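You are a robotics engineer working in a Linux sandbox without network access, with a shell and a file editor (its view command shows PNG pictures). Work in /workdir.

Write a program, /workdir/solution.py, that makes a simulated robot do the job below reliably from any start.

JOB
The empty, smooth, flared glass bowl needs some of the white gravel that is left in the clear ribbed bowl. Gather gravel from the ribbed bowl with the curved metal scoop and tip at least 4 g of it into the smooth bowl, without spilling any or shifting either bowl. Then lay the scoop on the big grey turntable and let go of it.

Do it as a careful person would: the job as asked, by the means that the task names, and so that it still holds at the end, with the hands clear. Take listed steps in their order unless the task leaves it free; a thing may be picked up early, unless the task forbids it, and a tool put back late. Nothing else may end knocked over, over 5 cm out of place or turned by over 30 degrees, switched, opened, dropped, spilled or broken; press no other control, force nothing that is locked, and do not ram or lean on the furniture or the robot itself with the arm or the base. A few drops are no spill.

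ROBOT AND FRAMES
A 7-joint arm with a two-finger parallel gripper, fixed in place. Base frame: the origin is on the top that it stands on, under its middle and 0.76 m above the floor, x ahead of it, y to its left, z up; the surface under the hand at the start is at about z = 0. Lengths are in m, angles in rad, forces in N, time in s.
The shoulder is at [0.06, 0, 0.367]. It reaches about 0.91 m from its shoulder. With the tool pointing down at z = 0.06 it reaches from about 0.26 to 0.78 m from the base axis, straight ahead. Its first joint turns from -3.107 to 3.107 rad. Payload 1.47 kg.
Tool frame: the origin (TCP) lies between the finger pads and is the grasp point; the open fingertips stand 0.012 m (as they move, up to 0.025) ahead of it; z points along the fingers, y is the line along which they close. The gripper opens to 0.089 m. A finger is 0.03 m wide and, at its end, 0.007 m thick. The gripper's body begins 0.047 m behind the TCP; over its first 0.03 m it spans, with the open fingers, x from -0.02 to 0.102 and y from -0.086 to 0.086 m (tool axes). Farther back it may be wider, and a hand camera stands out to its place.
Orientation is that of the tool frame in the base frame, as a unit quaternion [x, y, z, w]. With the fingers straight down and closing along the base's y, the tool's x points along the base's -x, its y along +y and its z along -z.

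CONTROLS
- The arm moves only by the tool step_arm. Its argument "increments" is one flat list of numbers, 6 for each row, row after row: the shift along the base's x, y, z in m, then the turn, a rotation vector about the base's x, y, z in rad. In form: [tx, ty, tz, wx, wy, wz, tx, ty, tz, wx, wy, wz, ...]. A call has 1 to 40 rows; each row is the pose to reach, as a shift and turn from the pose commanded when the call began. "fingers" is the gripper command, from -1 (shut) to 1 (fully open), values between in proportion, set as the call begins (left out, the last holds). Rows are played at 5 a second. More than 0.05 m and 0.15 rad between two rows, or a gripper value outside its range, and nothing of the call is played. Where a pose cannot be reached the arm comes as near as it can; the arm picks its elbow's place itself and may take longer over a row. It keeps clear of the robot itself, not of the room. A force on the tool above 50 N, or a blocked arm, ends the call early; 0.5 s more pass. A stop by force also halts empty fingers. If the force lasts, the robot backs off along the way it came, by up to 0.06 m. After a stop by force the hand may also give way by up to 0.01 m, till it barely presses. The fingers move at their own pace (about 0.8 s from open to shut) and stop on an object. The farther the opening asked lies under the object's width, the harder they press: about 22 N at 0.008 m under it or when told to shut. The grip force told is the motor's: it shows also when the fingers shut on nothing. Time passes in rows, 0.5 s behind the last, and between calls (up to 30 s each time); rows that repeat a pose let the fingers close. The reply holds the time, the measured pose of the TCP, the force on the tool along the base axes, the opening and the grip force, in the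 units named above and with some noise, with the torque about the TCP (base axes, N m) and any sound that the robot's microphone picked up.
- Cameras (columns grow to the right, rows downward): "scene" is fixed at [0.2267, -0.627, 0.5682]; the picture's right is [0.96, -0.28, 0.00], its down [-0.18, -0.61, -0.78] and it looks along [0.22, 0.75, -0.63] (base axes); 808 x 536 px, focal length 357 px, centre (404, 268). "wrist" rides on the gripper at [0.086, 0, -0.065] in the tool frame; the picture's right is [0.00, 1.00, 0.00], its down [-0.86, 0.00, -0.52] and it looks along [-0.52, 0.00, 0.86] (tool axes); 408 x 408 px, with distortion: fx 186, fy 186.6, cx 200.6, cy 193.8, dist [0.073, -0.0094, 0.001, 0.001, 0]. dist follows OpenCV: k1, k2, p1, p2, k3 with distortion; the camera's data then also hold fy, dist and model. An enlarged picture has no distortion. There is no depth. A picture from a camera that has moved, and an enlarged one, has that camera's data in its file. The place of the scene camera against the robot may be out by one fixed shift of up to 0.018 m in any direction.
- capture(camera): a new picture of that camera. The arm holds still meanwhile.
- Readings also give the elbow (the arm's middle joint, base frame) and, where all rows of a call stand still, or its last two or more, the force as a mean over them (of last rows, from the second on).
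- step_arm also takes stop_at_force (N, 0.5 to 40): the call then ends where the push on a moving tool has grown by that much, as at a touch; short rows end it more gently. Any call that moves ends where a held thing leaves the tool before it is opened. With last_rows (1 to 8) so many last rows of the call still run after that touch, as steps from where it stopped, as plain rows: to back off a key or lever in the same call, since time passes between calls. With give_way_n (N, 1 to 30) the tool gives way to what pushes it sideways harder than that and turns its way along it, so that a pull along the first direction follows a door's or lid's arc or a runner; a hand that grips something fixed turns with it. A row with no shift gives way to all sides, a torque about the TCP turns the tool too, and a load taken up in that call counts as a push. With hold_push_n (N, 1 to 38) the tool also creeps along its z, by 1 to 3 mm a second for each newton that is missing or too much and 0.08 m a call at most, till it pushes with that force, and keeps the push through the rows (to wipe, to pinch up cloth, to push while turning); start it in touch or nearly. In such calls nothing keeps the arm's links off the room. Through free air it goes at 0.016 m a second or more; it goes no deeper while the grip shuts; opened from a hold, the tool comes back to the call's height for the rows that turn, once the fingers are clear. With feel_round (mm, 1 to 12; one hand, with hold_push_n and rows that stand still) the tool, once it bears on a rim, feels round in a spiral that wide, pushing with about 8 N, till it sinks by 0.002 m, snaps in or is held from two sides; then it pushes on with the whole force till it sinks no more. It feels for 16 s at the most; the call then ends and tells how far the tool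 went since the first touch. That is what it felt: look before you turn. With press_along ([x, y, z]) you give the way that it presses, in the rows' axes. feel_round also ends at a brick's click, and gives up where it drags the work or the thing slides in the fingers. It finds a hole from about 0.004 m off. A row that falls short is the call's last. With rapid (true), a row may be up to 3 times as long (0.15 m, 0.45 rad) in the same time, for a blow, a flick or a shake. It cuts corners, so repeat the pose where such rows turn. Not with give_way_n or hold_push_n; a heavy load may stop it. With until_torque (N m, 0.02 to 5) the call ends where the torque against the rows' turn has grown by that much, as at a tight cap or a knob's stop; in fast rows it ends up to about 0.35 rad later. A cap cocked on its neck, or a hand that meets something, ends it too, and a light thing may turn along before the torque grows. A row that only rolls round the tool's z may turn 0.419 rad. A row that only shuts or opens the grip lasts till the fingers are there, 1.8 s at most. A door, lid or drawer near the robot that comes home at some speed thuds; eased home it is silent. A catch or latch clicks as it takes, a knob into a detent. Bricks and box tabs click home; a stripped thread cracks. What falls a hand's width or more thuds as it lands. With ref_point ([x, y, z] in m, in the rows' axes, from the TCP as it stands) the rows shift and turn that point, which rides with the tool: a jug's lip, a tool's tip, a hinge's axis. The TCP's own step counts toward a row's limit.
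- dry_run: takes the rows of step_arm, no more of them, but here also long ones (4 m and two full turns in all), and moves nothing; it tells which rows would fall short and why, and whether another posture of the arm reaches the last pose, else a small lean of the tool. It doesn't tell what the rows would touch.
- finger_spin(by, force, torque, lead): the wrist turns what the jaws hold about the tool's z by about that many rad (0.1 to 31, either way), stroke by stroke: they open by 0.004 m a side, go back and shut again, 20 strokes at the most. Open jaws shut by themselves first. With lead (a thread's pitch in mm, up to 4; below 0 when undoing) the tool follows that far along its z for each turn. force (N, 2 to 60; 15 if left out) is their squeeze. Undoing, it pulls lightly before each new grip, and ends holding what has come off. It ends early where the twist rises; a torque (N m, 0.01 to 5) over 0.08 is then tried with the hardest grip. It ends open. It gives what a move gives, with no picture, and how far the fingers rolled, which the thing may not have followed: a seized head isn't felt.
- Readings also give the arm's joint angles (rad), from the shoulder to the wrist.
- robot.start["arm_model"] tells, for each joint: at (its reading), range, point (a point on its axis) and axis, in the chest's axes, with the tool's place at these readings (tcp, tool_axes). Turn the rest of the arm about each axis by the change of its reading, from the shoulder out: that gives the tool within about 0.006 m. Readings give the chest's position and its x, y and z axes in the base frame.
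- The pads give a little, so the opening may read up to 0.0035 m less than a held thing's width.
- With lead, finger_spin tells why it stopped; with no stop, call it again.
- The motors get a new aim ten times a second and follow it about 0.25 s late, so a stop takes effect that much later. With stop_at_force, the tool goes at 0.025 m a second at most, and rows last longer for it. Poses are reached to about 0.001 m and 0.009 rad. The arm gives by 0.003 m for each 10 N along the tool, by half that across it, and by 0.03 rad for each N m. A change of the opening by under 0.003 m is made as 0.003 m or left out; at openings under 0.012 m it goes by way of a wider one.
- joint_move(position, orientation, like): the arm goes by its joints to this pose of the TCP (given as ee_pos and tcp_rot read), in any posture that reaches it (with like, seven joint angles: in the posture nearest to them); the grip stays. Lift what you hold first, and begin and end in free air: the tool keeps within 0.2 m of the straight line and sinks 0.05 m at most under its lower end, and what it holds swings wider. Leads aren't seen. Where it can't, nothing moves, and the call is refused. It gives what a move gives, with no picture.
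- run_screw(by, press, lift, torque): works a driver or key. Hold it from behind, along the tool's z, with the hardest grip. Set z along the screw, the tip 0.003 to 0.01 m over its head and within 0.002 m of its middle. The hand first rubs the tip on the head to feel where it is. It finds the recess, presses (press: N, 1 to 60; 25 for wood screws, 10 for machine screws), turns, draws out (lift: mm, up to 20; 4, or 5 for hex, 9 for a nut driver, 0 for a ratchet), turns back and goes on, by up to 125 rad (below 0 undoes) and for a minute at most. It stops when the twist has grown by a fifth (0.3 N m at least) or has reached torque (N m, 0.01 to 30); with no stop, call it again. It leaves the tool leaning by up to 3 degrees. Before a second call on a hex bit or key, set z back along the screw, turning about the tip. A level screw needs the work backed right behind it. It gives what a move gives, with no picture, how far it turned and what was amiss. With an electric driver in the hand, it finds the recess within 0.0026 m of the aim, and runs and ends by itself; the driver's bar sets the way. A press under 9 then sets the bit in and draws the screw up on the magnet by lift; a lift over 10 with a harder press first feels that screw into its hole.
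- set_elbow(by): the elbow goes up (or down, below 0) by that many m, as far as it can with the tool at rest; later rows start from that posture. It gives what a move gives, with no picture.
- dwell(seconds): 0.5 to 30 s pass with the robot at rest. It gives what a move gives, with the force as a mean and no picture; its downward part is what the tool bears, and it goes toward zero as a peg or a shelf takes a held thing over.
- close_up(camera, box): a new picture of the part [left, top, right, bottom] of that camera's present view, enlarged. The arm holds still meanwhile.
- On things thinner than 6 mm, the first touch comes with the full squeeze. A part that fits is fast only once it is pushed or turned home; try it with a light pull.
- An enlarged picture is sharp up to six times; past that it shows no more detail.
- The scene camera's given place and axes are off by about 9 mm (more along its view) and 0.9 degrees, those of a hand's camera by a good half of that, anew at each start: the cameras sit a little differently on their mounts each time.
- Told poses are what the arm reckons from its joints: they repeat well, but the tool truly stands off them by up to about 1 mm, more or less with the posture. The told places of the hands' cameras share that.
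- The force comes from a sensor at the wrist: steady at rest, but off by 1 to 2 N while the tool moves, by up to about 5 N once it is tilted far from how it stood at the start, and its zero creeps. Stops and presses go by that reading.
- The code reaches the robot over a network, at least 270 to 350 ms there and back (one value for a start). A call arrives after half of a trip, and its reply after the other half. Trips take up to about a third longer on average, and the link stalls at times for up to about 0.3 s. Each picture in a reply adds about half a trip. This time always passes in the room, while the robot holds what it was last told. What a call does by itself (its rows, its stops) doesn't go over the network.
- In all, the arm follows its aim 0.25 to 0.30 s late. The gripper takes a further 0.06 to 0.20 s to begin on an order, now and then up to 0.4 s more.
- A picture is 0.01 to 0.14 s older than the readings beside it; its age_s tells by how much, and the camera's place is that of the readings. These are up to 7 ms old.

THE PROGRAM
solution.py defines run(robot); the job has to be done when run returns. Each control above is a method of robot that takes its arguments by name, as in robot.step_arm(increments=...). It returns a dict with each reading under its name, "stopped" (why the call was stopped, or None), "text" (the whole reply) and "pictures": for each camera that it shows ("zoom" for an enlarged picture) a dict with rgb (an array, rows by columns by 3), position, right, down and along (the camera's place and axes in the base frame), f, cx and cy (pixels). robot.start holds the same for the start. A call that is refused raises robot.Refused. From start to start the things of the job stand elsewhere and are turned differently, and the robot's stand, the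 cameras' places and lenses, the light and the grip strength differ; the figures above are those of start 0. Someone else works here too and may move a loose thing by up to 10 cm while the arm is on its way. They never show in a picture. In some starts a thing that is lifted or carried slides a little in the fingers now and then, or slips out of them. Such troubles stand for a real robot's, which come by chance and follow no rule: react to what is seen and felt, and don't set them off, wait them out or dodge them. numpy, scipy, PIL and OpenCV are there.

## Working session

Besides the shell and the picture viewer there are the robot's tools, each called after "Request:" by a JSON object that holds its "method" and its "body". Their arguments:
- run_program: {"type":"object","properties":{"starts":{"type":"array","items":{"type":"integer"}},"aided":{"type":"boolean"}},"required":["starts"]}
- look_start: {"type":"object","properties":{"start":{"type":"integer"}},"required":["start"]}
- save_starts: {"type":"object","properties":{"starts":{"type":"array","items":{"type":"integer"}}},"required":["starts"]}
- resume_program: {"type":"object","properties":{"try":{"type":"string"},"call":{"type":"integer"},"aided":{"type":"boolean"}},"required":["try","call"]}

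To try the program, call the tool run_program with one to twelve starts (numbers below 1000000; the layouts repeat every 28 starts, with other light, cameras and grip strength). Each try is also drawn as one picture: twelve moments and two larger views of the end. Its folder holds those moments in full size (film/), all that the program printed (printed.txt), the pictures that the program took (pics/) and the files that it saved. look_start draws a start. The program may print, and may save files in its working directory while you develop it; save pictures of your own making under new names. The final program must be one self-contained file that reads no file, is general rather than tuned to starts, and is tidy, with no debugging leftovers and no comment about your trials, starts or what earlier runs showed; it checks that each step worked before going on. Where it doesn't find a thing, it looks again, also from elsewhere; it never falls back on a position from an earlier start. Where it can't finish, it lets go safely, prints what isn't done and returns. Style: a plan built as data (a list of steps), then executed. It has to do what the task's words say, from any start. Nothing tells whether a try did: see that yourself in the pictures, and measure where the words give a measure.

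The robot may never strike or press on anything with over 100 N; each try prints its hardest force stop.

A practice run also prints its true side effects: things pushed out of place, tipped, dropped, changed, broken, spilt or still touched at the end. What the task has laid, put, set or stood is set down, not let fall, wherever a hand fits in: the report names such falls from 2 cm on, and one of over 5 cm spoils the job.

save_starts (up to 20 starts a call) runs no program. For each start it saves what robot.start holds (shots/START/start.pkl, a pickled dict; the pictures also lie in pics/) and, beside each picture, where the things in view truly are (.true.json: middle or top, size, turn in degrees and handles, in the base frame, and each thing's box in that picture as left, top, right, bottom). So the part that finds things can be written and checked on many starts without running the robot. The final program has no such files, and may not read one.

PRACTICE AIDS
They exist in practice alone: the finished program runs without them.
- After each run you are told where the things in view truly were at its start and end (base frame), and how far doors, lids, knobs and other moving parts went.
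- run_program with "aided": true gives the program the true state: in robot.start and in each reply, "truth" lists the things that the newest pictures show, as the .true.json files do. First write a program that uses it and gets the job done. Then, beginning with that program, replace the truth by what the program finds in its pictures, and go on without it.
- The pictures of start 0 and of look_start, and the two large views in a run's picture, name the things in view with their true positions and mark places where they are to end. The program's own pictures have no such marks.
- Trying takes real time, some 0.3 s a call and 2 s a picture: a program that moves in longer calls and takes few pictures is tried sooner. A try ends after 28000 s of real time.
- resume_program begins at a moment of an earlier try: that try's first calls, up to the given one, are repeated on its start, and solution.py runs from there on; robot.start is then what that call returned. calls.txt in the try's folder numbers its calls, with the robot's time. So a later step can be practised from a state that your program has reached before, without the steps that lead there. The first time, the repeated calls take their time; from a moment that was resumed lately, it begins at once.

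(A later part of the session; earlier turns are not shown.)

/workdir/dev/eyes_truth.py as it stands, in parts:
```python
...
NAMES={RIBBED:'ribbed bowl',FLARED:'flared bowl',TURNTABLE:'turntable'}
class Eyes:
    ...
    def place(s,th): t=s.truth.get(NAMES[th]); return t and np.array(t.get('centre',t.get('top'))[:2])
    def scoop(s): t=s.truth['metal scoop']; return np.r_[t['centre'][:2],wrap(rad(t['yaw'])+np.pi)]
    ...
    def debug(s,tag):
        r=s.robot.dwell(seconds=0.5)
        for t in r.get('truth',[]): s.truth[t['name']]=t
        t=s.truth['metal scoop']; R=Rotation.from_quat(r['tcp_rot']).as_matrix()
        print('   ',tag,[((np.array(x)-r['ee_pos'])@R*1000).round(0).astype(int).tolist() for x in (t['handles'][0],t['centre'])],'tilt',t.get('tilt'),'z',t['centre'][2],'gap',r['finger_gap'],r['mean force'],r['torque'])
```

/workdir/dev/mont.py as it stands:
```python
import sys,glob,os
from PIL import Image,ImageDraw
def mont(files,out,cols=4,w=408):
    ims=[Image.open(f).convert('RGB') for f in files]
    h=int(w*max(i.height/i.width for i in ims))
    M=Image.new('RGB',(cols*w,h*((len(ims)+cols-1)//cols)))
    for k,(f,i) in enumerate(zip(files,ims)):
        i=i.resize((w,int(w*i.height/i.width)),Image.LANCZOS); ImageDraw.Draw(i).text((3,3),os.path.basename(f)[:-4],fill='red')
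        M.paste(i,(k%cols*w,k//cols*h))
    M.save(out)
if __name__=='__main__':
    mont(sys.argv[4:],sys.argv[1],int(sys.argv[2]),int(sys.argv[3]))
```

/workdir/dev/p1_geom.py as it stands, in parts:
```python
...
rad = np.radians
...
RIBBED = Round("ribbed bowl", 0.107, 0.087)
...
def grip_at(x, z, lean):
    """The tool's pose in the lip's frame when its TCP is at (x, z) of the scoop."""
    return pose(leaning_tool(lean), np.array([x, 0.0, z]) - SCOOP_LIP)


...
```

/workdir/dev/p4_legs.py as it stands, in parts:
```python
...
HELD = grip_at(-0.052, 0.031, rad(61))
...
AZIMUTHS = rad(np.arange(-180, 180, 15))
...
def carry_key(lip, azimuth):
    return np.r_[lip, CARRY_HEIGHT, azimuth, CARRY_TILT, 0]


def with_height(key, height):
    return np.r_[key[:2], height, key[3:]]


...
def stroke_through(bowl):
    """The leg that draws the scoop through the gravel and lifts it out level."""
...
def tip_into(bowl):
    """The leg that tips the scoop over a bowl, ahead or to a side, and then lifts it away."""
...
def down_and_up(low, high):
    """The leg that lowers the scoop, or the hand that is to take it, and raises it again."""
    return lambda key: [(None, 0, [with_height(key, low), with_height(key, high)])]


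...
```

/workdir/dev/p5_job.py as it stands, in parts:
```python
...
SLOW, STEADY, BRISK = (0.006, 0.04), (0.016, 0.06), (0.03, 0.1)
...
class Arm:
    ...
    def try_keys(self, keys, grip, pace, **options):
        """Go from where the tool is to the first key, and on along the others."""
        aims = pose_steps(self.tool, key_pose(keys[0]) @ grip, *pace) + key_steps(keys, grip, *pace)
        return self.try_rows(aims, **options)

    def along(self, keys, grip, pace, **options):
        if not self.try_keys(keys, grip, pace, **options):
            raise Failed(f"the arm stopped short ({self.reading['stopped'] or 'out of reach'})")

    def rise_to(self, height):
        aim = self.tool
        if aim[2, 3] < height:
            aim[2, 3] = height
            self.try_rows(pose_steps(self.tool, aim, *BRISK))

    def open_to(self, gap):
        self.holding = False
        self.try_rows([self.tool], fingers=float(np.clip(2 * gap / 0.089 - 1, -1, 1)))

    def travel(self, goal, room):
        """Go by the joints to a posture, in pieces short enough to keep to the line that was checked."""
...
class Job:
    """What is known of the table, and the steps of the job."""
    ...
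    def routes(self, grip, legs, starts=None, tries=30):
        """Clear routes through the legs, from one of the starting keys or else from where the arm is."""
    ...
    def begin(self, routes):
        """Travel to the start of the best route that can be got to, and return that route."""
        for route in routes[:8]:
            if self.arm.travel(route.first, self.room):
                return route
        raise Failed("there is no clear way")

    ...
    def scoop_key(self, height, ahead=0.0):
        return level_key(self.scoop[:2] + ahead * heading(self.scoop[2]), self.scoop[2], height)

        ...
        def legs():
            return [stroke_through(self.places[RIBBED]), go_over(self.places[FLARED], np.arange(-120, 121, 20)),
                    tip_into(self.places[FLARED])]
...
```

Request:
{"method": "run_program", "body": {"starts": [20,1,11], "aided": true}}

```text
start 20: the program ran to its end; ended at 141 s after 87 calls; force stops 0; side effects: none; picture: runs/012_start20/film.png
truly, at the start (base frame, m): metal scoop middle [0.677, 0.043, 0.021], turned 179.0 degrees; ribbed bowl middle [0.217, 0.332, 0.044], turned 96.0 degrees; flared bowl middle [0.482, 0.242, 0.047], turned 14.0 degrees; turntable top [0.792, 0.228, 0.027], turned 0.0 degrees; sheet of paper middle [0.59, 0.439, 0.003], its own corners [[0.468, 0.402, 0.016], [0.572, 0.311, 0.001], [0.715, 0.473, 0.001], [0.612, 0.563, 0.018]], 100% lying open; loaded glue stick middle [0.666, 0.482, 0.092], slid to 0.03 (shut 0.0, open 0.1); wire stand middle [0.629, 0.444, 0.015], turned to -0.0 degrees (shut 0.0, open 60.0); glue gun middle [0.647, 0.463, 0.031], turned 45.0 degrees; turntable plate middle [0.792, 0.228, 0.022], turned to 0.0 degrees (shut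 0.0, open 360.0)
truly, at the end (base frame, m): metal scoop middle [0.79, 0.226, 0.047], turned -118.0 degrees; ribbed bowl middle [0.216, 0.332, 0.044], turned 96.0 degrees; flared bowl middle [0.482, 0.242, 0.047], turned 14.0 degrees; turntable top [0.792, 0.228, 0.027], turned 1.0 degrees; turntable plate middle [0.792, 0.228, 0.022], turned to 1.3 degrees (shut 0.0, open 360.0); loaded glue stick middle [0.666, 0.482, 0.092], slid to 0.03 (shut 0.0, open 0.1); round wooden plaque middle [1.0, 0.15, 0.006], turned 20.0 degrees; glue gun middle [0.647, 0.463, 0.031], turned 45.0 degrees; glue gun trigger middle [0.649, 0.465, 0.038], turned to -0.0 degrees (shut 0.0, open 18.0); outlet switch middle [1.06, 0.272, 0.039], turned to 14.0 degrees (shut -14.0, open 14.0); wire stand middle [0.629, 0.444, 0.015], turned to -0.0 degrees (shut 0.0, open 60.0); glue gun plug middle [1.06, 0.35, 0.041], turned 0.0 degrees; sheet of paper middle [0.59, 0.439, 0.003], its own corners [[0.468, 0.402, 0.016], [0.572, 0.311, 0.001], [0.715, 0.473, 0.001], [0.612, 0.563, 0.018]], 100% lying open; glue gun cord middle [0.877, 0.503, 0.011]
truly, parts that move: loaded glue stick slides from 0 (shut) to 100 (open) mm: 30 at the start, 30 to 30 on the way, 30 at the end; wire stand turns from 0 (shut) to 60 (open) degrees: -0 at the start, -0 to -0 on the way, -0 at the end; turntable plate turns from 0 (shut) to 360 (open) degrees: 0 at the start, 0 to 1.6 on the way, 1.3 at the end; black can trigger turns from 0 (shut) to 17 (open) degrees: -0 at the start, -0 to -0 on the way, -0 at the end; gold can trigger turns from 0 (shut) to 17 (open) degrees: -0 at the start, -0 to -0 on the way, -0 at the end; glue gun trigger turns from 0 (shut) to 18 (open) degrees: -0 at the start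, -0 to -0 on the way, -0 at the end; outlet switch turns from -14 (shut) to 14 (open) degrees: 14 at the start, 14 to 14 on the way, 14 at the end
done: find the things 13.5
done: present the scoop 13.5
    before push [[-8, 1, 0], [23, 0, 57]] tilt 0 z 0.021 gap 0.0299 [-0.11, 0.06, 0.73] [-0.02, 0.1, 0.02]
    after push [[-13, 4, -9], [18, 0, 48]] tilt 1 z 0.021 gap 0.0299 [-0.14, 0.15, 0.32] [-0.04, 0.06, 0.0]
    closed [[-13, 0, -9], [18, -2, 50]] tilt 4 z 0.02 gap 0.0201 [-0.02, -0.06, 0.55] [-0.03, 0.03, -0.02]
    lifted [[-14, 0, -8], [10, -2, 54]] tilt 8 z 0.18 gap 0.0201 [0.17, -0.18, -0.72] [-0.01, 0.09, 0.03]
done: take the scoop 44.0
dig [150.  68.   0.] 1.0
    dig [[-15, 0, -9], [11, -3, 52]] tilt 71 z 0.144 gap 0.0201 [1.87, -0.36, 7.08] [-0.1, -0.01, 0.01]
    dig [[-18, 0, -8], [0, -3, 54]] tilt 70 z 0.129 gap 0.0177 [4.52, -2.61, 9.05] [-0.12, -0.32, 0.01]
    dig [[-17, 0, -8], [1, -3, 55]] tilt 44 z 0.104 gap 0.0172 [5.58, -2.23, 4.84] [-0.09, -0.28, -0.04]
    dig [[-18, -1, -9], [0, -3, 54]] tilt 26 z 0.091 gap 0.0172 [3.34, -1.37, -0.21] [-0.15, -0.28, -0.03]
    dig [[-18, 0, -9], [0, -3, 54]] tilt 11 z 0.121 gap 0.0172 [0.22, 0.62, -1.83] [-0.1, -0.09, 0.07]
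    loaded [[-18, 0, -8], [1, -3, 54]] tilt 9 z 0.157 gap 0.0172 [0.1, 0.49, -1.36] [-0.13, -0.17, 0.04]
done: gather gravel 85.9
pour [[130.  -4.  -0.]
 [130. 122.   0.]] 1.0
    poured [[-18, 0, -8], [1, -3, 55]] tilt 130 z 0.253 gap 0.0172 [0.35, 0.16, -0.65] [0.06, 0.11, -0.05]
done: tip 111.4
done: count 116.1
    down [[-23, 0, -7], [6, -2, 52]] tilt 7 z 0.047 gap 0.0172 [0.36, 0.43, 0.88] [0.04, 0.01, 0.03]
    released [[-138, 3, 57], [-110, 0, 117]] tilt 0 z 0.047 gap 0.0597 [0.34, 0.06, 0.34] [-0.03, 0.05, 0.04]
done: lay 139.9

start 1: the program ran to its end; ended at 168 s after 103 calls; force stops 0; side effects: none; picture: runs/012_start1/film.png
truly, at the start (base frame, m): metal scoop middle [0.492, -0.02, 0.021], turned 8.0 degrees; ribbed bowl middle [0.083, 0.37, 0.044], turned 101.0 degrees; flared bowl middle [0.399, 0.251, 0.047], turned -65.0 degrees; turntable top [0.742, 0.278, 0.027], turned 0.0 degrees
truly, at the end (base frame, m): metal scoop middle [0.741, 0.279, 0.047], turned -107.0 degrees; ribbed bowl middle [0.08, 0.371, 0.044], turned 101.0 degrees; flared bowl middle [0.399, 0.251, 0.047], turned -65.0 degrees; turntable top [0.742, 0.278, 0.027], turned -3.0 degrees; turntable plate middle [0.742, 0.278, 0.022], turned to -3.4 degrees (shut 0.0, open 360.0); loaded glue stick middle [0.616, 0.532, 0.092], slid to 0.03 (shut 0.0, open 0.1); round wooden plaque middle [0.95, 0.2, 0.006], turned 20.0 degrees; glue gun middle [0.597, 0.513, 0.031], turned 45.0 degrees; glue gun trigger middle [0.599, 0.515, 0.038], turned to -0.0 degrees (shut 0.0, open 18.0); outlet switch middle [1.01, 0.322, 0.039], turned to 14.0 degrees (shut -14.0, open 14.0); wire stand middle [0.579, 0.494, 0.015], turned to -0.0 degrees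 (shut 0.0, open 60.0); glue gun plug middle [1.01, 0.4, 0.041], turned 0.0 degrees; sheet of paper middle [0.54, 0.489, 0.003], its own corners [[0.418, 0.452, 0.016], [0.522, 0.361, 0.001], [0.665, 0.523, 0.001], [0.562, 0.613, 0.018]], 100% lying open; glue gun cord middle [0.827, 0.553, 0.011]
truly, parts that move: gold can trigger turns from 0 (shut) to 17 (open) degrees: -0 at the start, -0 to -0 on the way, -0 at the end; loaded glue stick slides from 0 (shut) to 100 (open) mm: 30 at the start, 30 to 30 on the way, 30 at the end; wire stand turns from 0 (shut) to 60 (open) degrees: -0 at the start, -0 to -0 on the way, -0 at the end; glue gun trigger turns from 0 (shut) to 18 (open) degrees: -0 at the start, -0 to -0 on the way, -0 at the end; turntable plate turns from 0 (shut) to 360 (open) degrees: 0 at the start, -3.4 to 1.9 on the way, -3.4 at the end; outlet switch turns from -14 (shut) to 14 (open) degrees: 14 at the start, 14 to 14 on the way, 14 at the end
done: find the things 17.0
present the scoop the scoop has moved
done: present the scoop 52.3
    before push [[-8, 2, -2], [24, 1, 56]] tilt 0 z 0.021 gap 0.0302 [0.18, -0.01, -0.64] [0.06, 0.04, 0.02]
    after push [[-13, 4, -8], [18, 0, 49]] tilt 0 z 0.021 gap 0.0302 [0.38, -0.03, -0.49] [0.05, 0.04, 0.03]
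    closed [[-14, 1, -8], [17, -2, 49]] tilt 4 z 0.02 gap 0.0194 [0.56, -0.21, -0.56] [0.06, 0.08, 0.05]
    lifted [[-15, 1, -7], [5, -3, 55]] tilt 13 z 0.175 gap 0.0184 [0.36, -0.06, -1.57] [-0.01, 0.04, 0.02]
done: take the scoop 79.0
dig [150.  68.   0.] 1.0
    dig [[-17, 0, -8], [4, -4, 54]] tilt 75 z 0.142 gap 0.0184 [1.5, -0.62, 8.24] [-0.04, -0.03, 0.01]
    dig [[-17, 0, -7], [1, -3, 56]] tilt 70 z 0.126 gap 0.0176 [4.36, -2.17, 8.27] [-0.11, -0.36, -0.03]
    dig [[-18, -1, -8], [0, -3, 55]] tilt 44 z 0.103 gap 0.0176 [4.9, -2.27, 3.72] [-0.07, -0.19, -0.02]
    dig [[-18, 0, -8], [0, -3, 55]] tilt 27 z 0.091 gap 0.0176 [2.87, -1.53, -1.11] [-0.12, -0.28, -0.02]
    dig [[-18, -1, -8], [-1, -3, 56]] tilt 11 z 0.12 gap 0.0176 [-0.29, -0.44, -2.17] [-0.02, -0.11, -0.06]
    loaded [[-18, -1, -8], [0, -3, 55]] tilt 10 z 0.156 gap 0.0176 [-0.06, -0.41, -2.35] [-0.02, -0.07, -0.04]
done: gather gravel 116.8
pour [[110.  -4.   0.]
 [155. 122.   0.]] 1.0
    poured [[-19, 0, -5], [-3, -3, 58]] tilt 132 z 0.255 gap 0.0169 [-0.45, 0.65, -0.24] [0.03, 0.1, -0.08]
done: tip 143.1
done: count 146.4
    down [[-25, 1, -1], [5, -4, 56]] tilt 19 z 0.049 gap 0.0158 [0.5, 0.46, 0.06] [-0.02, 0.01, 0.0]
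    released [[-135, -2, 61], [-108, -1, 121]] tilt 0 z 0.047 gap 0.0598 [0.2, 0.21, -0.69] [0.07, -0.03, -0.01]
done: lay 167.7

start 11: the program ran to its end; ended at 33 s after 27 calls; force stops 0; side effects: none; picture: runs/012_start11/film.png
truly, at the start (base frame, m): metal scoop middle [0.318, -0.006, 0.021], turned 134.0 degrees; ribbed bowl middle [0.852, -0.288, 0.044], turned 180.0 degrees; flared bowl middle [0.619, -0.272, 0.047], turned -108.0 degrees; turntable top [0.308, -0.278, 0.027], turned 180.0 degrees; glue gun plug middle [0.04, -0.4, 0.041], turned 180.0 degrees; outlet switch middle [0.039, -0.322, 0.039], turned to 14.0 degrees (shut -14.0, open 14.0); turntable plate middle [0.308, -0.278, 0.022], turned to 0.0 degrees (shut 0.0, open 360.0); round wooden plaque middle [0.1, -0.2, 0.006], turned -160.0 degrees; glue gun cord middle [0.223, -0.553, 0.011]; desk fan vanes middle [-0.105, -0.564, 0.265], turned to 0.0 degrees (shut 0.0, open 180.0); glue gun middle [0.453, -0.513, 0.031], turned -135.0 degrees; sanding block middle [-0.035, -0.195, 0.015], turned -105.0 degrees; glue gun trigger middle [0.451, -0.515, 0.038], turned to -0.0 degrees (shut 0.0, open 18.0); wire stand middle [0.471, -0.495, 0.015], turned to -0.0 degrees (shut 0.0, open 60.0); desk fan speed dial middle [-0.082, -0.548, 0.047], turned to 0.0 degrees (shut 0.0, open 120.0)
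truly, at the end (base frame, m): metal scoop middle [0.232, -0.044, 0.021], turned 153.0 degrees; ribbed bowl middle [0.852, -0.288, 0.044], turned 180.0 degrees; flared bowl middle [0.619, -0.272, 0.047], turned -108.0 degrees; round wooden plaque middle [0.1, -0.2, 0.006], turned -160.0 degrees; turntable plate middle [0.308, -0.278, 0.022], turned to 0.0 degrees (shut 0.0, open 360.0); outlet switch middle [0.039, -0.322, 0.039], turned to 14.0 degrees (shut -14.0, open 14.0)
truly, parts that move: outlet switch turns from -14 (shut) to 14 (open) degrees: 14 at the start, 14 to 14 on the way, 14 at the end; turntable plate turns from 0 (shut) to 360 (open) degrees: 0 at the start, 0 to 0 on the way, 0 at the end; desk fan vanes turns from 0 (shut) to 180 (open) degrees: 0 at the start, 0 to 0 on the way, 0 at the end; glue gun trigger turns from 0 (shut) to 18 (open) degrees: -0 at the start, -0 to -0 on the way, -0 at the end; wire stand turns from 0 (shut) to 60 (open) degrees: -0 at the start, -0 to -0 on the way, -0 at the end; desk fan speed dial turns from 0 (shut) to 120 (open) degrees: 0 at the start, 0 to 0 on the way, 0 at the end
done: find the things 18.6
present the scoop the scoop has moved
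present the scoop the scoop can't be reached
present the scoop the scoop can't be reached
present the scoop the scoop can't be reached
present the scoop the scoop can't be reached
```

```bash
cd /workdir; ls runs/012_start20 runs/012_start20/pics | head -120
```

```text
runs/012_start20:
001_start.pkl
002_survey.pkl
003_quad.pkl
004_quad.pkl
005_quad.pkl
006_quad.pkl
007_survey.pkl
008_quad.pkl
009_quad.pkl
010_quad.pkl
011_quad.pkl
012_survey.pkl
013_quad.pkl
014_quad.pkl
015_quad.pkl
016_quad.pkl
017_scoop.pkl
018_scoop.pkl
019_roundribb.pkl
020_zroundribb.pkl
021_inscoop.pkl
022_roundflar.pkl
023_zroundflar.pkl
024_inscoop.pkl
025_bowl.pkl
026_inbowl.pkl
027_roundturn.pkl
028_zroundturn.pkl
029_scoop.pkl
calls.txt
film
film.png
pics
printed.txt
solution.py

runs/012_start20/pics:
000_scene.json
000_scene.png
000_wrist.json
000_wrist.png
003_wrist.json
003_wrist.png
004_zoom.json
004_zoom.png
005_zoom.json
005_zoom.png
006_zoom.json
006_zoom.png
008_zoom.json
008_zoom.png
010_wrist.json
010_wrist.png
011_zoom.json
011_zoom.png
012_zoom.json
012_zoom.png
013_zoom.json
013_zoom.png
014_zoom.json
014_zoom.png
018_wrist.json
018_wrist.png
019_zoom.json
019_zoom.png
020_zoom.json
020_zoom.png
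021_zoom.json
021_zoom.png
022_zoom.json
022_zoom.png
030_wrist.json
030_wrist.png
033_wrist.json
033_wrist.png
051_wrist.json
051_wrist.png
052_zoom.json
052_zoom.png
070_zoom.json
070_zoom.png
073_wrist.json
073_wrist.png
074_zoom.json
074_zoom.png
077_zoom.json
077_zoom.png
081_zoom.json
081_zoom.png
082_zoom.json
082_zoom.png
088_wrist.json
088_wrist.png
089_zoom.json
089_zoom.png
094_wrist.json
094_wrist.png
095_zoom.json
095_zoom.png
107_wrist.json
107_wrist.png
```

View /workdir/runs/012_start1/film.png

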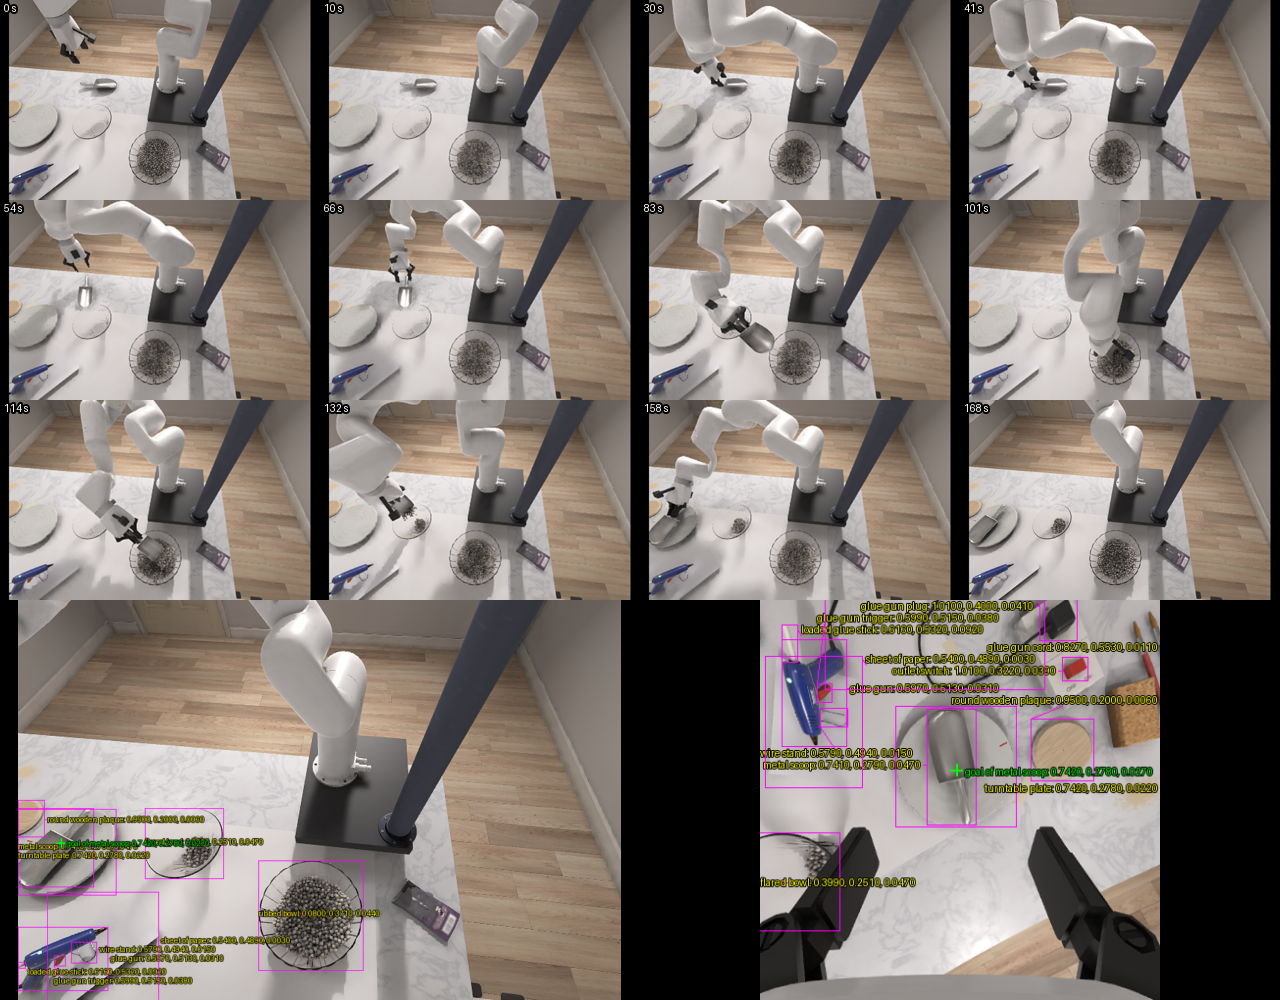

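```bash
cd /workdir; cat runs/011_start20/printed.txt | cut -c1-200 | head -40; cat runs/009_start20/printed.txt | cut -c1-200 | head -20; cd runs/012_start20/pics; python ../../../dev/mont.py /tmp/m.png 4 408 030_wrist.png 033_wrist.png 051_wrist.png 052_zoom.png 070_zoom.png 073_wrist.png 074_zoom.png 082_zoom.png 088_wrist.png 089_zoom.png 094_wrist.png 095_zoom.png
```

```text
10
[(np.float64(0.02), 134)]
([[-12, 1, -9], [20, -1, 49]], 0.0204)
DIG 0
   (-0.03, 0.07, 70) [-0.1, -0.2, -0.6] ([[-12, 0, -9], [18, -2, 49]], 0.0204) [0.217, 0.332, 0.044]
   (-0.03, 0.03, 70) [0.8, -0.9, 5.0] ([[-13, 1, -9], [19, -1, 48]], 0.0204) [0.217, 0.332, 0.044]
   (0.03, 0.025, 60) [2.9, -3.1, 6.9] ([[-13, 0, -10], [14, -1, 51]], 0.0204) [0.217, 0.332, 0.044]
   (0.055, 0.035, 35) [2.7, -2.5, 1.6] ([[-13, 0, -9], [15, -1, 50]], 0.0204) [0.217, 0.332, 0.044]
   (0.068, 0.055, 16) [0.8, -0.6, -0.9] ([[-13, 0, -9], [14, -2, 51]], 0.0204) [0.217, 0.332, 0.044]
   ([[-13, 0, -9], [15, -1, 51]], 0.0204) [1.874, 0.78, -0.19, 1.581, -0.511, 1.82, -0.513]
DIG 0
   (-0.02, 0.07, 45) [0.5, 0.3, -0.6] ([[-13, 0, -9], [15, -1, 50]], 0.0204) [0.217, 0.332, 0.044]
   (0.01, 0.025, 45) [2.6, -2.4, 3.9] ([[-13, 0, -10], [15, -1, 50]], 0.0204) [0.217, 0.332, 0.044]
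   (0.055, 0.028, 40) [4.7, -4.8, 4.8] ([[-13, 0, -9], [14, -1, 50]], 0.0204) [0.217, 0.332, 0.044]
   (0.068, 0.045, 25) [2.4, -1.4, 0.9] ([[-13, 1, -9], [14, -1, 50]], 0.0204) [0.217, 0.332, 0.044]
   (0.07, 0.06, 14) [0.3, -0.1, -1.1] ([[-13, 0, -9], [14, -1, 50]], 0.0204) [0.217, 0.332, 0.044]
   ([[-13, 0, -9], [14, -1, 50]], 0.0204) [1.737, 0.77, -0.016, 1.571, -0.588, 1.866, -0.452]
DIG -50
   (-0.04, 0.075, 65) [0.1, 0.4, -0.9] ([[-13, 0, -9], [14, -1, 50]], 0.0204) [0.217, 0.332, 0.044]
   (-0.04, 0.04, 65) [0.5, 0.0, 0.5] ([[-13, 1, -9], [14, -2, 51]], 0.0204) [0.217, 0.332, 0.044]
   (0.02, 0.035, 60) [1.4, -3.5, 4.0] ([[-14, 0, -9], [14, -1, 51]], 0.0204) [0.217, 0.332, 0.044]
   (0.04, 0.04, 45) [1.6, -3.1, 1.6] ([[-14, 0, -9], [14, -1, 51]], 0.0204) [0.217, 0.333, 0.044]
   (0.05, 0.065, 22) [0.4, 0.0, -1.0] ([[-13, 0, -9], [14, -2, 50]], 0.0204) [0.217, 0.333, 0.044]
   ([[-13, 0, -8], [15, -1, 50]], 0.0204) [1.435, 0.817, 0.386, 1.546, -0.761, 1.998, -0.307]
DIG 0
   (-0.04, 0.07, 55) [0.1, 0.3, -0.4] ([[-13, 0, -9], [15, -1, 50]], 0.0204) [0.217, 0.333, 0.044]
   (-0.035, 0.032, 55) [1.2, -0.3, 2.8] ([[-13, 0, -9], [14, -1, 50]], 0.0204) [0.217, 0.333, 0.044]
   (0.03, 0.028, 50) [3.3, -3.2, 5.3] ([[-13, 0, -9], [15, -1, 50]], 0.0204) [0.217, 0.333, 0.044]
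   (0.06, 0.038, 35) [4.0, -2.9, 2.8] ([[-14, 1, -9], [14, -1, 50]], 0.0204) [0.216, 0.333, 0.044]
   (0.068, 0.055, 16) [0.7, -0.3, -0.1] ([[-13, 0, -9], [14, -1, 51]], 0.0204) [0.216, 0.333, 0.044]
   ([[-13, 0, -10], [14, -1, 50]], 0.0204) [1.37, 0.838, 0.476, 1.543, -0.801, 2.033, -0.272]
shut (3, [-12.0, -0.0, -9.0], [20.0, -2.0, 48.0], 0.0207) 21.2
up (3, [-12.0, -1.0, -9.0], [20.0, -2.0, 49.0], 0.0207)
[0.522, 0.361, -0.274, 1.993, -2.456, -1.276, 0.66] [0.318, 0.2314, 0.2833] [0.31729728 0.23170272 0.28248734] (20, [-12.0, -0.0, -9.0], [19.0, -2.0, 48.0], 0.0207)
(-0.03, 0.07, 48) [0.2, 0.3, -0.6] [-0.07, 0.0, 0.02] (48, [-11.0, 0.0, -9.0], [19.0, -2.0, 48.0], 0.0207) [0.217, 0.332, 0.044] [0.887, 0.271, -0.279, 2.103, -2.808, -0.84, 1.173]
(0.01, 0.027, 43) [3.3, -2.3, 4.4] [0.03, 0.06, -0.02] (43, [-12.0, -1.0, -9.0], [19.0, -2.0, 48.0], 0.0207) [0.217, 0.332, 0.044] [0.801, 0.375, -0.204, 2.155, -2.628, -0.737, 0.993]
(0.045, 0.028, 29) [3.5, -2.6, 2.3] [-0.03, -0.03, -0.02] (29, [-12.0, -0.0, -10.0], [19.0, -2.0, 48.0], 0.0207) [0.217, 0.332, 0.044] [0.525, 0.529, -0.077, 2.171, -2.368, -0.778, 0.59]
(0.065, 0.045, 18) [3.1, -2.3, 0.8] [-0.11, -0.1, -0.01] (21, [-13.0, -1.0, -9.0], [16.0, -2.0, 50.0], 0.0207) [0.217, 0.332, 0.044] [0.38, 0.674, -0.014, 2.128, -2.272, -0.888, 0.401]
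(0.074, 0.07, 9) [0.2, -0.3, -0.8] [-0.13, -0.1, 0.03] (12, [-12.0, -0.0, -9.0], [16.0, -2.0, 50.0], 0.0207) [0.217, 0.332, 0.044] [0.29, 0.789, 0.021, 2.073, -2.236, -1.0, 0.298]
(0.075, 0.1, 0) [-0.3, 0.6, -1.4] [-0.08, -0.05, 0.01] (3, [-12.0, -0.0, -10.0], [17.0, -2.0, 50.0], 0.0207) [0.217, 0.332, 0.044] [0.225, 0.894, 0.037, 1.998, -2.232, -1.133, 0.253]
(0.07, 0.14, -10) [-0.4, 0.2, -0.9] [-0.1, -0.11, -0.05] (8, [-12.0, -1.0, -9.0], [16.0, -2.0, 50.0], 0.0207) [0.217, 0.332, 0.044] [0.171, 1.005, 0.059, 1.908, -2.234, -1.283, 0.227]
(0.0, 0.14, -10) [0.5, 0.2, -1.2] [-0.09, 0.04, 0.07] (7, [-12.0, 0.0, -10.0], [16.0, -2.0, 50.0], 0.0207) {'name': 'flared bowl', 'centre': [0.482, 0.242, 0.047], 'size': [0.18, 0.18, 0.094], 'yaw': 
(0.0, 0.1, 5) [0.8, 0.1, -0.6] [-0.15, 0.08, 0.1] (8, [-12.0, -0.0, -9.0], [16.0, -2.0, 50.0], 0.0207) {'name': 'flared bowl', 'centre': [0.482, 0.242, 0.047], 'size': [0.18, 0.18, 0.094], 'yaw': 14.0
(0.005, 0.075, 20) [0.2, 0.1, -1.0] [-0.08, 0.02, 0.03] (23, [-12.0, -0.0, -9.0], [16.0, -2.0, 50.0], 0.0207) {'name': 'flared bowl', 'centre': [0.482, 0.242, 0.047], 'size': [0.18, 0.18, 0.094], 'yaw
(0.005, 0.06, 45) [0.3, 0.0, -0.5] [-0.05, 0.05, 0.01] (48, [-13.0, -0.0, -9.0], [16.0, -2.0, 50.0], 0.0207) {'name': 'flared bowl', 'centre': [0.482, 0.242, 0.047], 'size': [0.18, 0.18, 0.094], 'yaw'
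(0.005, 0.15, 45) [0.4, 0.3, -1.0] [-0.08, 0.06, 0.01] (48, [-13.0, 0.0, -10.0], [16.0, -2.0, 50.0], 0.0207) {'name': 'flared bowl', 'centre': [0.482, 0.242, 0.047], 'size': [0.18, 0.18, 0.094], 'yaw'
['metal scoop', 'ribbed bowl', 'flared bowl', 'turntable', 'sheet of paper', 'turntable plate', 'wire stand', 'loaded glue stick', 'glue gun', 'glue gun trigger']
```

View /tmp/m.png

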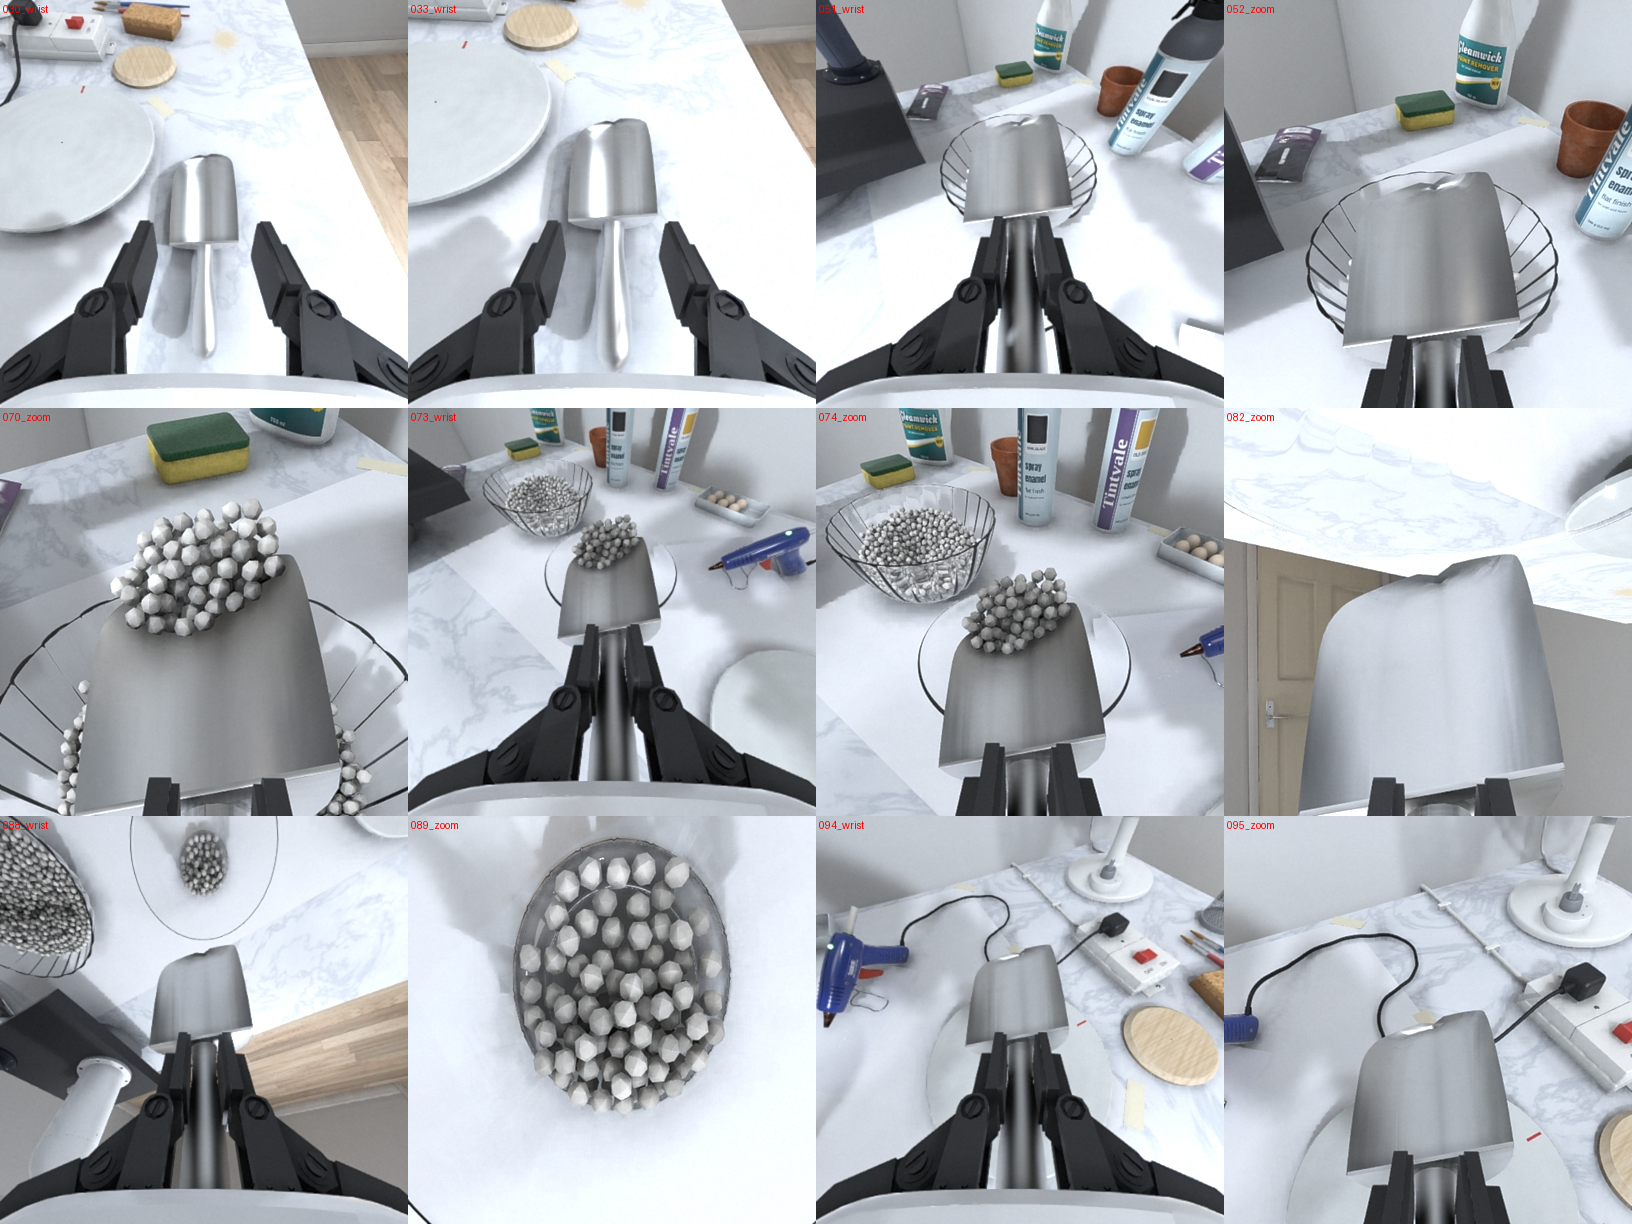

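```bash
cd /workdir; cat > dev/e9.py <<'E'

TRIALS=[(-0.052,0.028,58,0),(-0.055,0.028,58,0),(-0.058,0.028,58,0),(-0.055,0.025,58,0),(-0.055,0.026,54,0),(-0.055,0.030,63,0),(-0.061,0.025,58,0)]
def run(robot):
    J=Job(robot); E=J.eyes; A=J.arm
    for th in NAMES: J.places[th]=E.place(th)
    home=E.scoop()
    for x,z,lean,st in TRIALS:
        print('TRIAL',x,z,lean,st)
        g=grip_at(x,z,rad(lean)); J.scoop=E.scoop()
        r0=J.begin(J.routes(g,[down_and_up(0.003,.16)],[J.scoop_key(.09)],100))
        A.open_to(0.05); E.debug('over'); J.scoop=E.scoop(); A.along([J.scoop_key(.03)],g,BRISK); E.debug('over'); J.scoop=E.scoop()
        A.along([J.scoop_key(.03),J.scoop_key(0)],g,(.008,.1)); E.debug('down'); A.open_to(0); E.debug('shut'); k0=J.scoop_key(0); A.holding=True
        try:
            A.rise_to(0.2); E.debug('lift')
            c=J.places[RIBBED]
            r=J.begin(J.routes(HELD,[lambda k:stroke_through(c)(k)[:1],lambda k:tip_into(c)(k)[:1]],[carry_key(c,a) for a in AZIMUTHS]))
            keys=r.legs[0]; A.along(keys[:3],HELD,BRISK); E.debug('steep')
            for k in range(2,7):
                A.along(keys[k:k+2],HELD,SLOW)
                if k in (3,4): E.debug('dig')
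            E.debug('out'); robot.close_up(camera='wrist',box=[120,70,280,230])
            A.along(r.legs[1][1:],HELD,(.025,.09)); E.debug('poured')
            A.travel(r0.first,J.room); A.along([with_height(k0,.04)],g,BRISK); A.try_keys([with_height(k0,.002)],g,SLOW)
            A.open_to(0.06); A.rise_to(.13); E.debug('back')
        except Failed as e: print(e); return
E
cat dev/p1_geom.py dev/eyes_truth.py dev/p3_plan.py dev/p4_legs.py dev/p5_job.py dev/e9.py > solution.py
```

```text
(no output)
```

Request:
{"method": "run_program", "body": {"starts": [20], "aided": true}}

```text
start 20: the program ran to its end; ended at 546 s after 266 calls; force stops 0; side effects: small ball was pushed out of place; small ball was pushed out of place; small ball was pushed out of place; small ball was pushed out of place; small ball was pushed out of place; small ball was pushed out of place; picture: runs/013_start20/film.png
truly, at the start (base frame, m): metal scoop middle [0.677, 0.043, 0.021], turned 179.0 degrees; ribbed bowl middle [0.217, 0.332, 0.044], turned 96.0 degrees; flared bowl middle [0.482, 0.242, 0.047], turned 14.0 degrees; turntable top [0.792, 0.228, 0.027], turned 0.0 degrees; sheet of paper middle [0.59, 0.439, 0.003], its own corners [[0.468, 0.402, 0.016], [0.572, 0.311, 0.001], [0.715, 0.473, 0.001], [0.612, 0.563, 0.018]], 100% lying open; loaded glue stick middle [0.666, 0.482, 0.092], slid to 0.03 (shut 0.0, open 0.1); wire stand middle [0.629, 0.444, 0.015], turned to -0.0 degrees (shut 0.0, open 60.0); glue gun middle [0.647, 0.463, 0.031], turned 45.0 degrees; turntable plate middle [0.792, 0.228, 0.022], turned to 0.0 degrees (shut 0.0, open 360.0)
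truly, at the end (base frame, m): metal scoop middle [0.675, 0.059, 0.021], turned -177.0 degrees; ribbed bowl middle [0.206, 0.337, 0.044], turned 96.0 degrees; flared bowl middle [0.482, 0.242, 0.047], turned 14.0 degrees; turntable top [0.792, 0.228, 0.027], turned 0.0 degrees; turntable plate middle [0.792, 0.228, 0.022], turned to 0.0 degrees (shut 0.0, open 360.0); sheet of paper middle [0.59, 0.439, 0.003], its own corners [[0.468, 0.402, 0.016], [0.572, 0.311, 0.001], [0.715, 0.473, 0.001], [0.612, 0.563, 0.018]], 100% lying open; round wooden plaque middle [1.0, 0.15, 0.006], turned 20.0 degrees; glue gun middle [0.647, 0.463, 0.031], turned 45.0 degrees
truly, parts that move: loaded glue stick slides from 0 (shut) to 100 (open) mm: 30 at the start, 30 to 30 on the way, 30 at the end; wire stand turns from 0 (shut) to 60 (open) degrees: -0 at the start, -0 to -0 on the way, -0 at the end; turntable plate turns from 0 (shut) to 360 (open) degrees: 0 at the start, 0 to 0 on the way, 0 at the end; outlet switch turns from -14 (shut) to 14 (open) degrees: 14 at the start, 14 to 14 on the way, 14 at the end
], [22, -2, 51]] tilt 119 z 0.237 gap 0.0213 [-0.12, 0.24, -0.42] [0.03, 0.12, 0.01]
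    back [[-92, -2, 53], [-57, -3, 108]] tilt 0 z 0.021 gap 0.06 [0.34, 0.44, 0.67] [-0.05, 0.08, -0.03]
TRIAL -0.055 0.03 63 0
    over [[-89, 1, 34], [-63, 0, 93]] tilt 0 z 0.021 gap 0.05 [0.15, 0.31, 0.41] [-0.03, 0.1, 0.0]
    over [[-36, 1, 7], [-10, 0, 67]] tilt 0 z 0.021 gap 0.05 [0.39, 0.4, 0.43] [-0.06, 0.06, -0.05]
    down [[-10, 1, -6], [16, -2, 55]] tilt 4 z 0.02 gap 0.05 [0.31, 0.28, 0.34] [-0.04, 0.08, -0.04]
    shut [[-10, -1, -6], [16, -4, 54]] tilt 4 z 0.02 gap 0.0219 [0.22, 0.49, 0.43] [-0.05, 0.12, -0.06]
    lift [[-9, 0, -6], [17, -4, 54]] tilt 4 z 0.19 gap 0.0219 [0.22, 0.25, -0.75] [-0.05, 0.13, -0.02]
    steep [[-10, 0, -6], [16, -3, 54]] tilt 69 z 0.181 gap 0.0219 [-0.14, 0.19, -0.55] [-0.05, -0.02, 0.01]
    dig [[-10, 0, -6], [16, -4, 54]] tilt 62 z 0.13 gap 0.0219 [3.73, -1.72, 5.3] [-0.12, -0.21, 0.02]
    dig [[-10, 0, -6], [17, -3, 54]] tilt 36 z 0.112 gap 0.0219 [3.92, -1.61, 2.32] [-0.13, -0.18, 0.0]
    out [[-10, 0, -5], [17, -3, 54]] tilt 5 z 0.135 gap 0.0219 [0.79, 0.35, -1.28] [-0.05, 0.0, 0.09]
    poured [[-10, 0, -6], [17, -3, 54]] tilt 123 z 0.239 gap 0.0219 [0.28, 0.61, -0.96] [-0.04, 0.07, -0.05]
    back [[-98, 0, 39], [-71, -3, 99]] tilt 0 z 0.021 gap 0.06 [0.2, 0.38, 0.29] [-0.04, 0.03, -0.02]
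TRIAL -0.061 0.025 58 0
    over [[-80, 1, 43], [-48, 0, 101]] tilt 0 z 0.021 gap 0.05 [0.29, 0.04, 0.51] [-0.04, 0.09, 0.0]
    over [[-28, 1, 12], [4, -1, 70]] tilt 0 z 0.021 gap 0.05 [0.2, 0.46, 0.55] [-0.07, 0.11, -0.05]
    down [[-3, 2, -4], [29, 1, 54]] tilt 0 z 0.021 gap 0.05 [0.43, 0.38, 0.48] [-0.05, 0.09, -0.01]
    shut [[-4, 0, -4], [27, -2, 53]] tilt 1 z 0.021 gap 0.0224 [0.55, -1.29, 3.0] [-0.1, 0.03, -0.02]
    lift [[-5, 0, -3], [19, -3, 57]] tilt 7 z 0.184 gap 0.0224 [0.12, 0.32, -0.86] [-0.06, 0.1, -0.03]
    steep [[-7, 0, -3], [14, -2, 59]] tilt 75 z 0.177 gap 0.0224 [0.31, 0.41, -0.6] [-0.06, 0.05, 0.02]
    dig [[-7, 0, -3], [10, -3, 60]] tilt 71 z 0.124 gap 0.0224 [4.05, -2.4, 8.88] [-0.15, -0.21, 0.02]
    dig [[-8, 0, -4], [9, -2, 61]] tilt 45 z 0.103 gap 0.0224 [6.55, -3.48, 7.43] [-0.11, -0.16, 0.02]
    out [[-7, 0, -3], [9, -2, 60]] tilt 11 z 0.125 gap 0.0224 [0.22, 0.36, -1.72] [-0.14, -0.2, 0.04]
    poured [[-7, 0, -2], [9, -2, 61]] tilt 133 z 0.243 gap 0.0224 [-0.04, 0.11, -0.58] [0.04, 0.12, 0.0]
    back [[-91, 0, 51], [-59, -2, 109]] tilt 0 z 0.021 gap 0.0597 [0.02, 0.15, 0.35] [-0.02, 0.06, 0.03]
```

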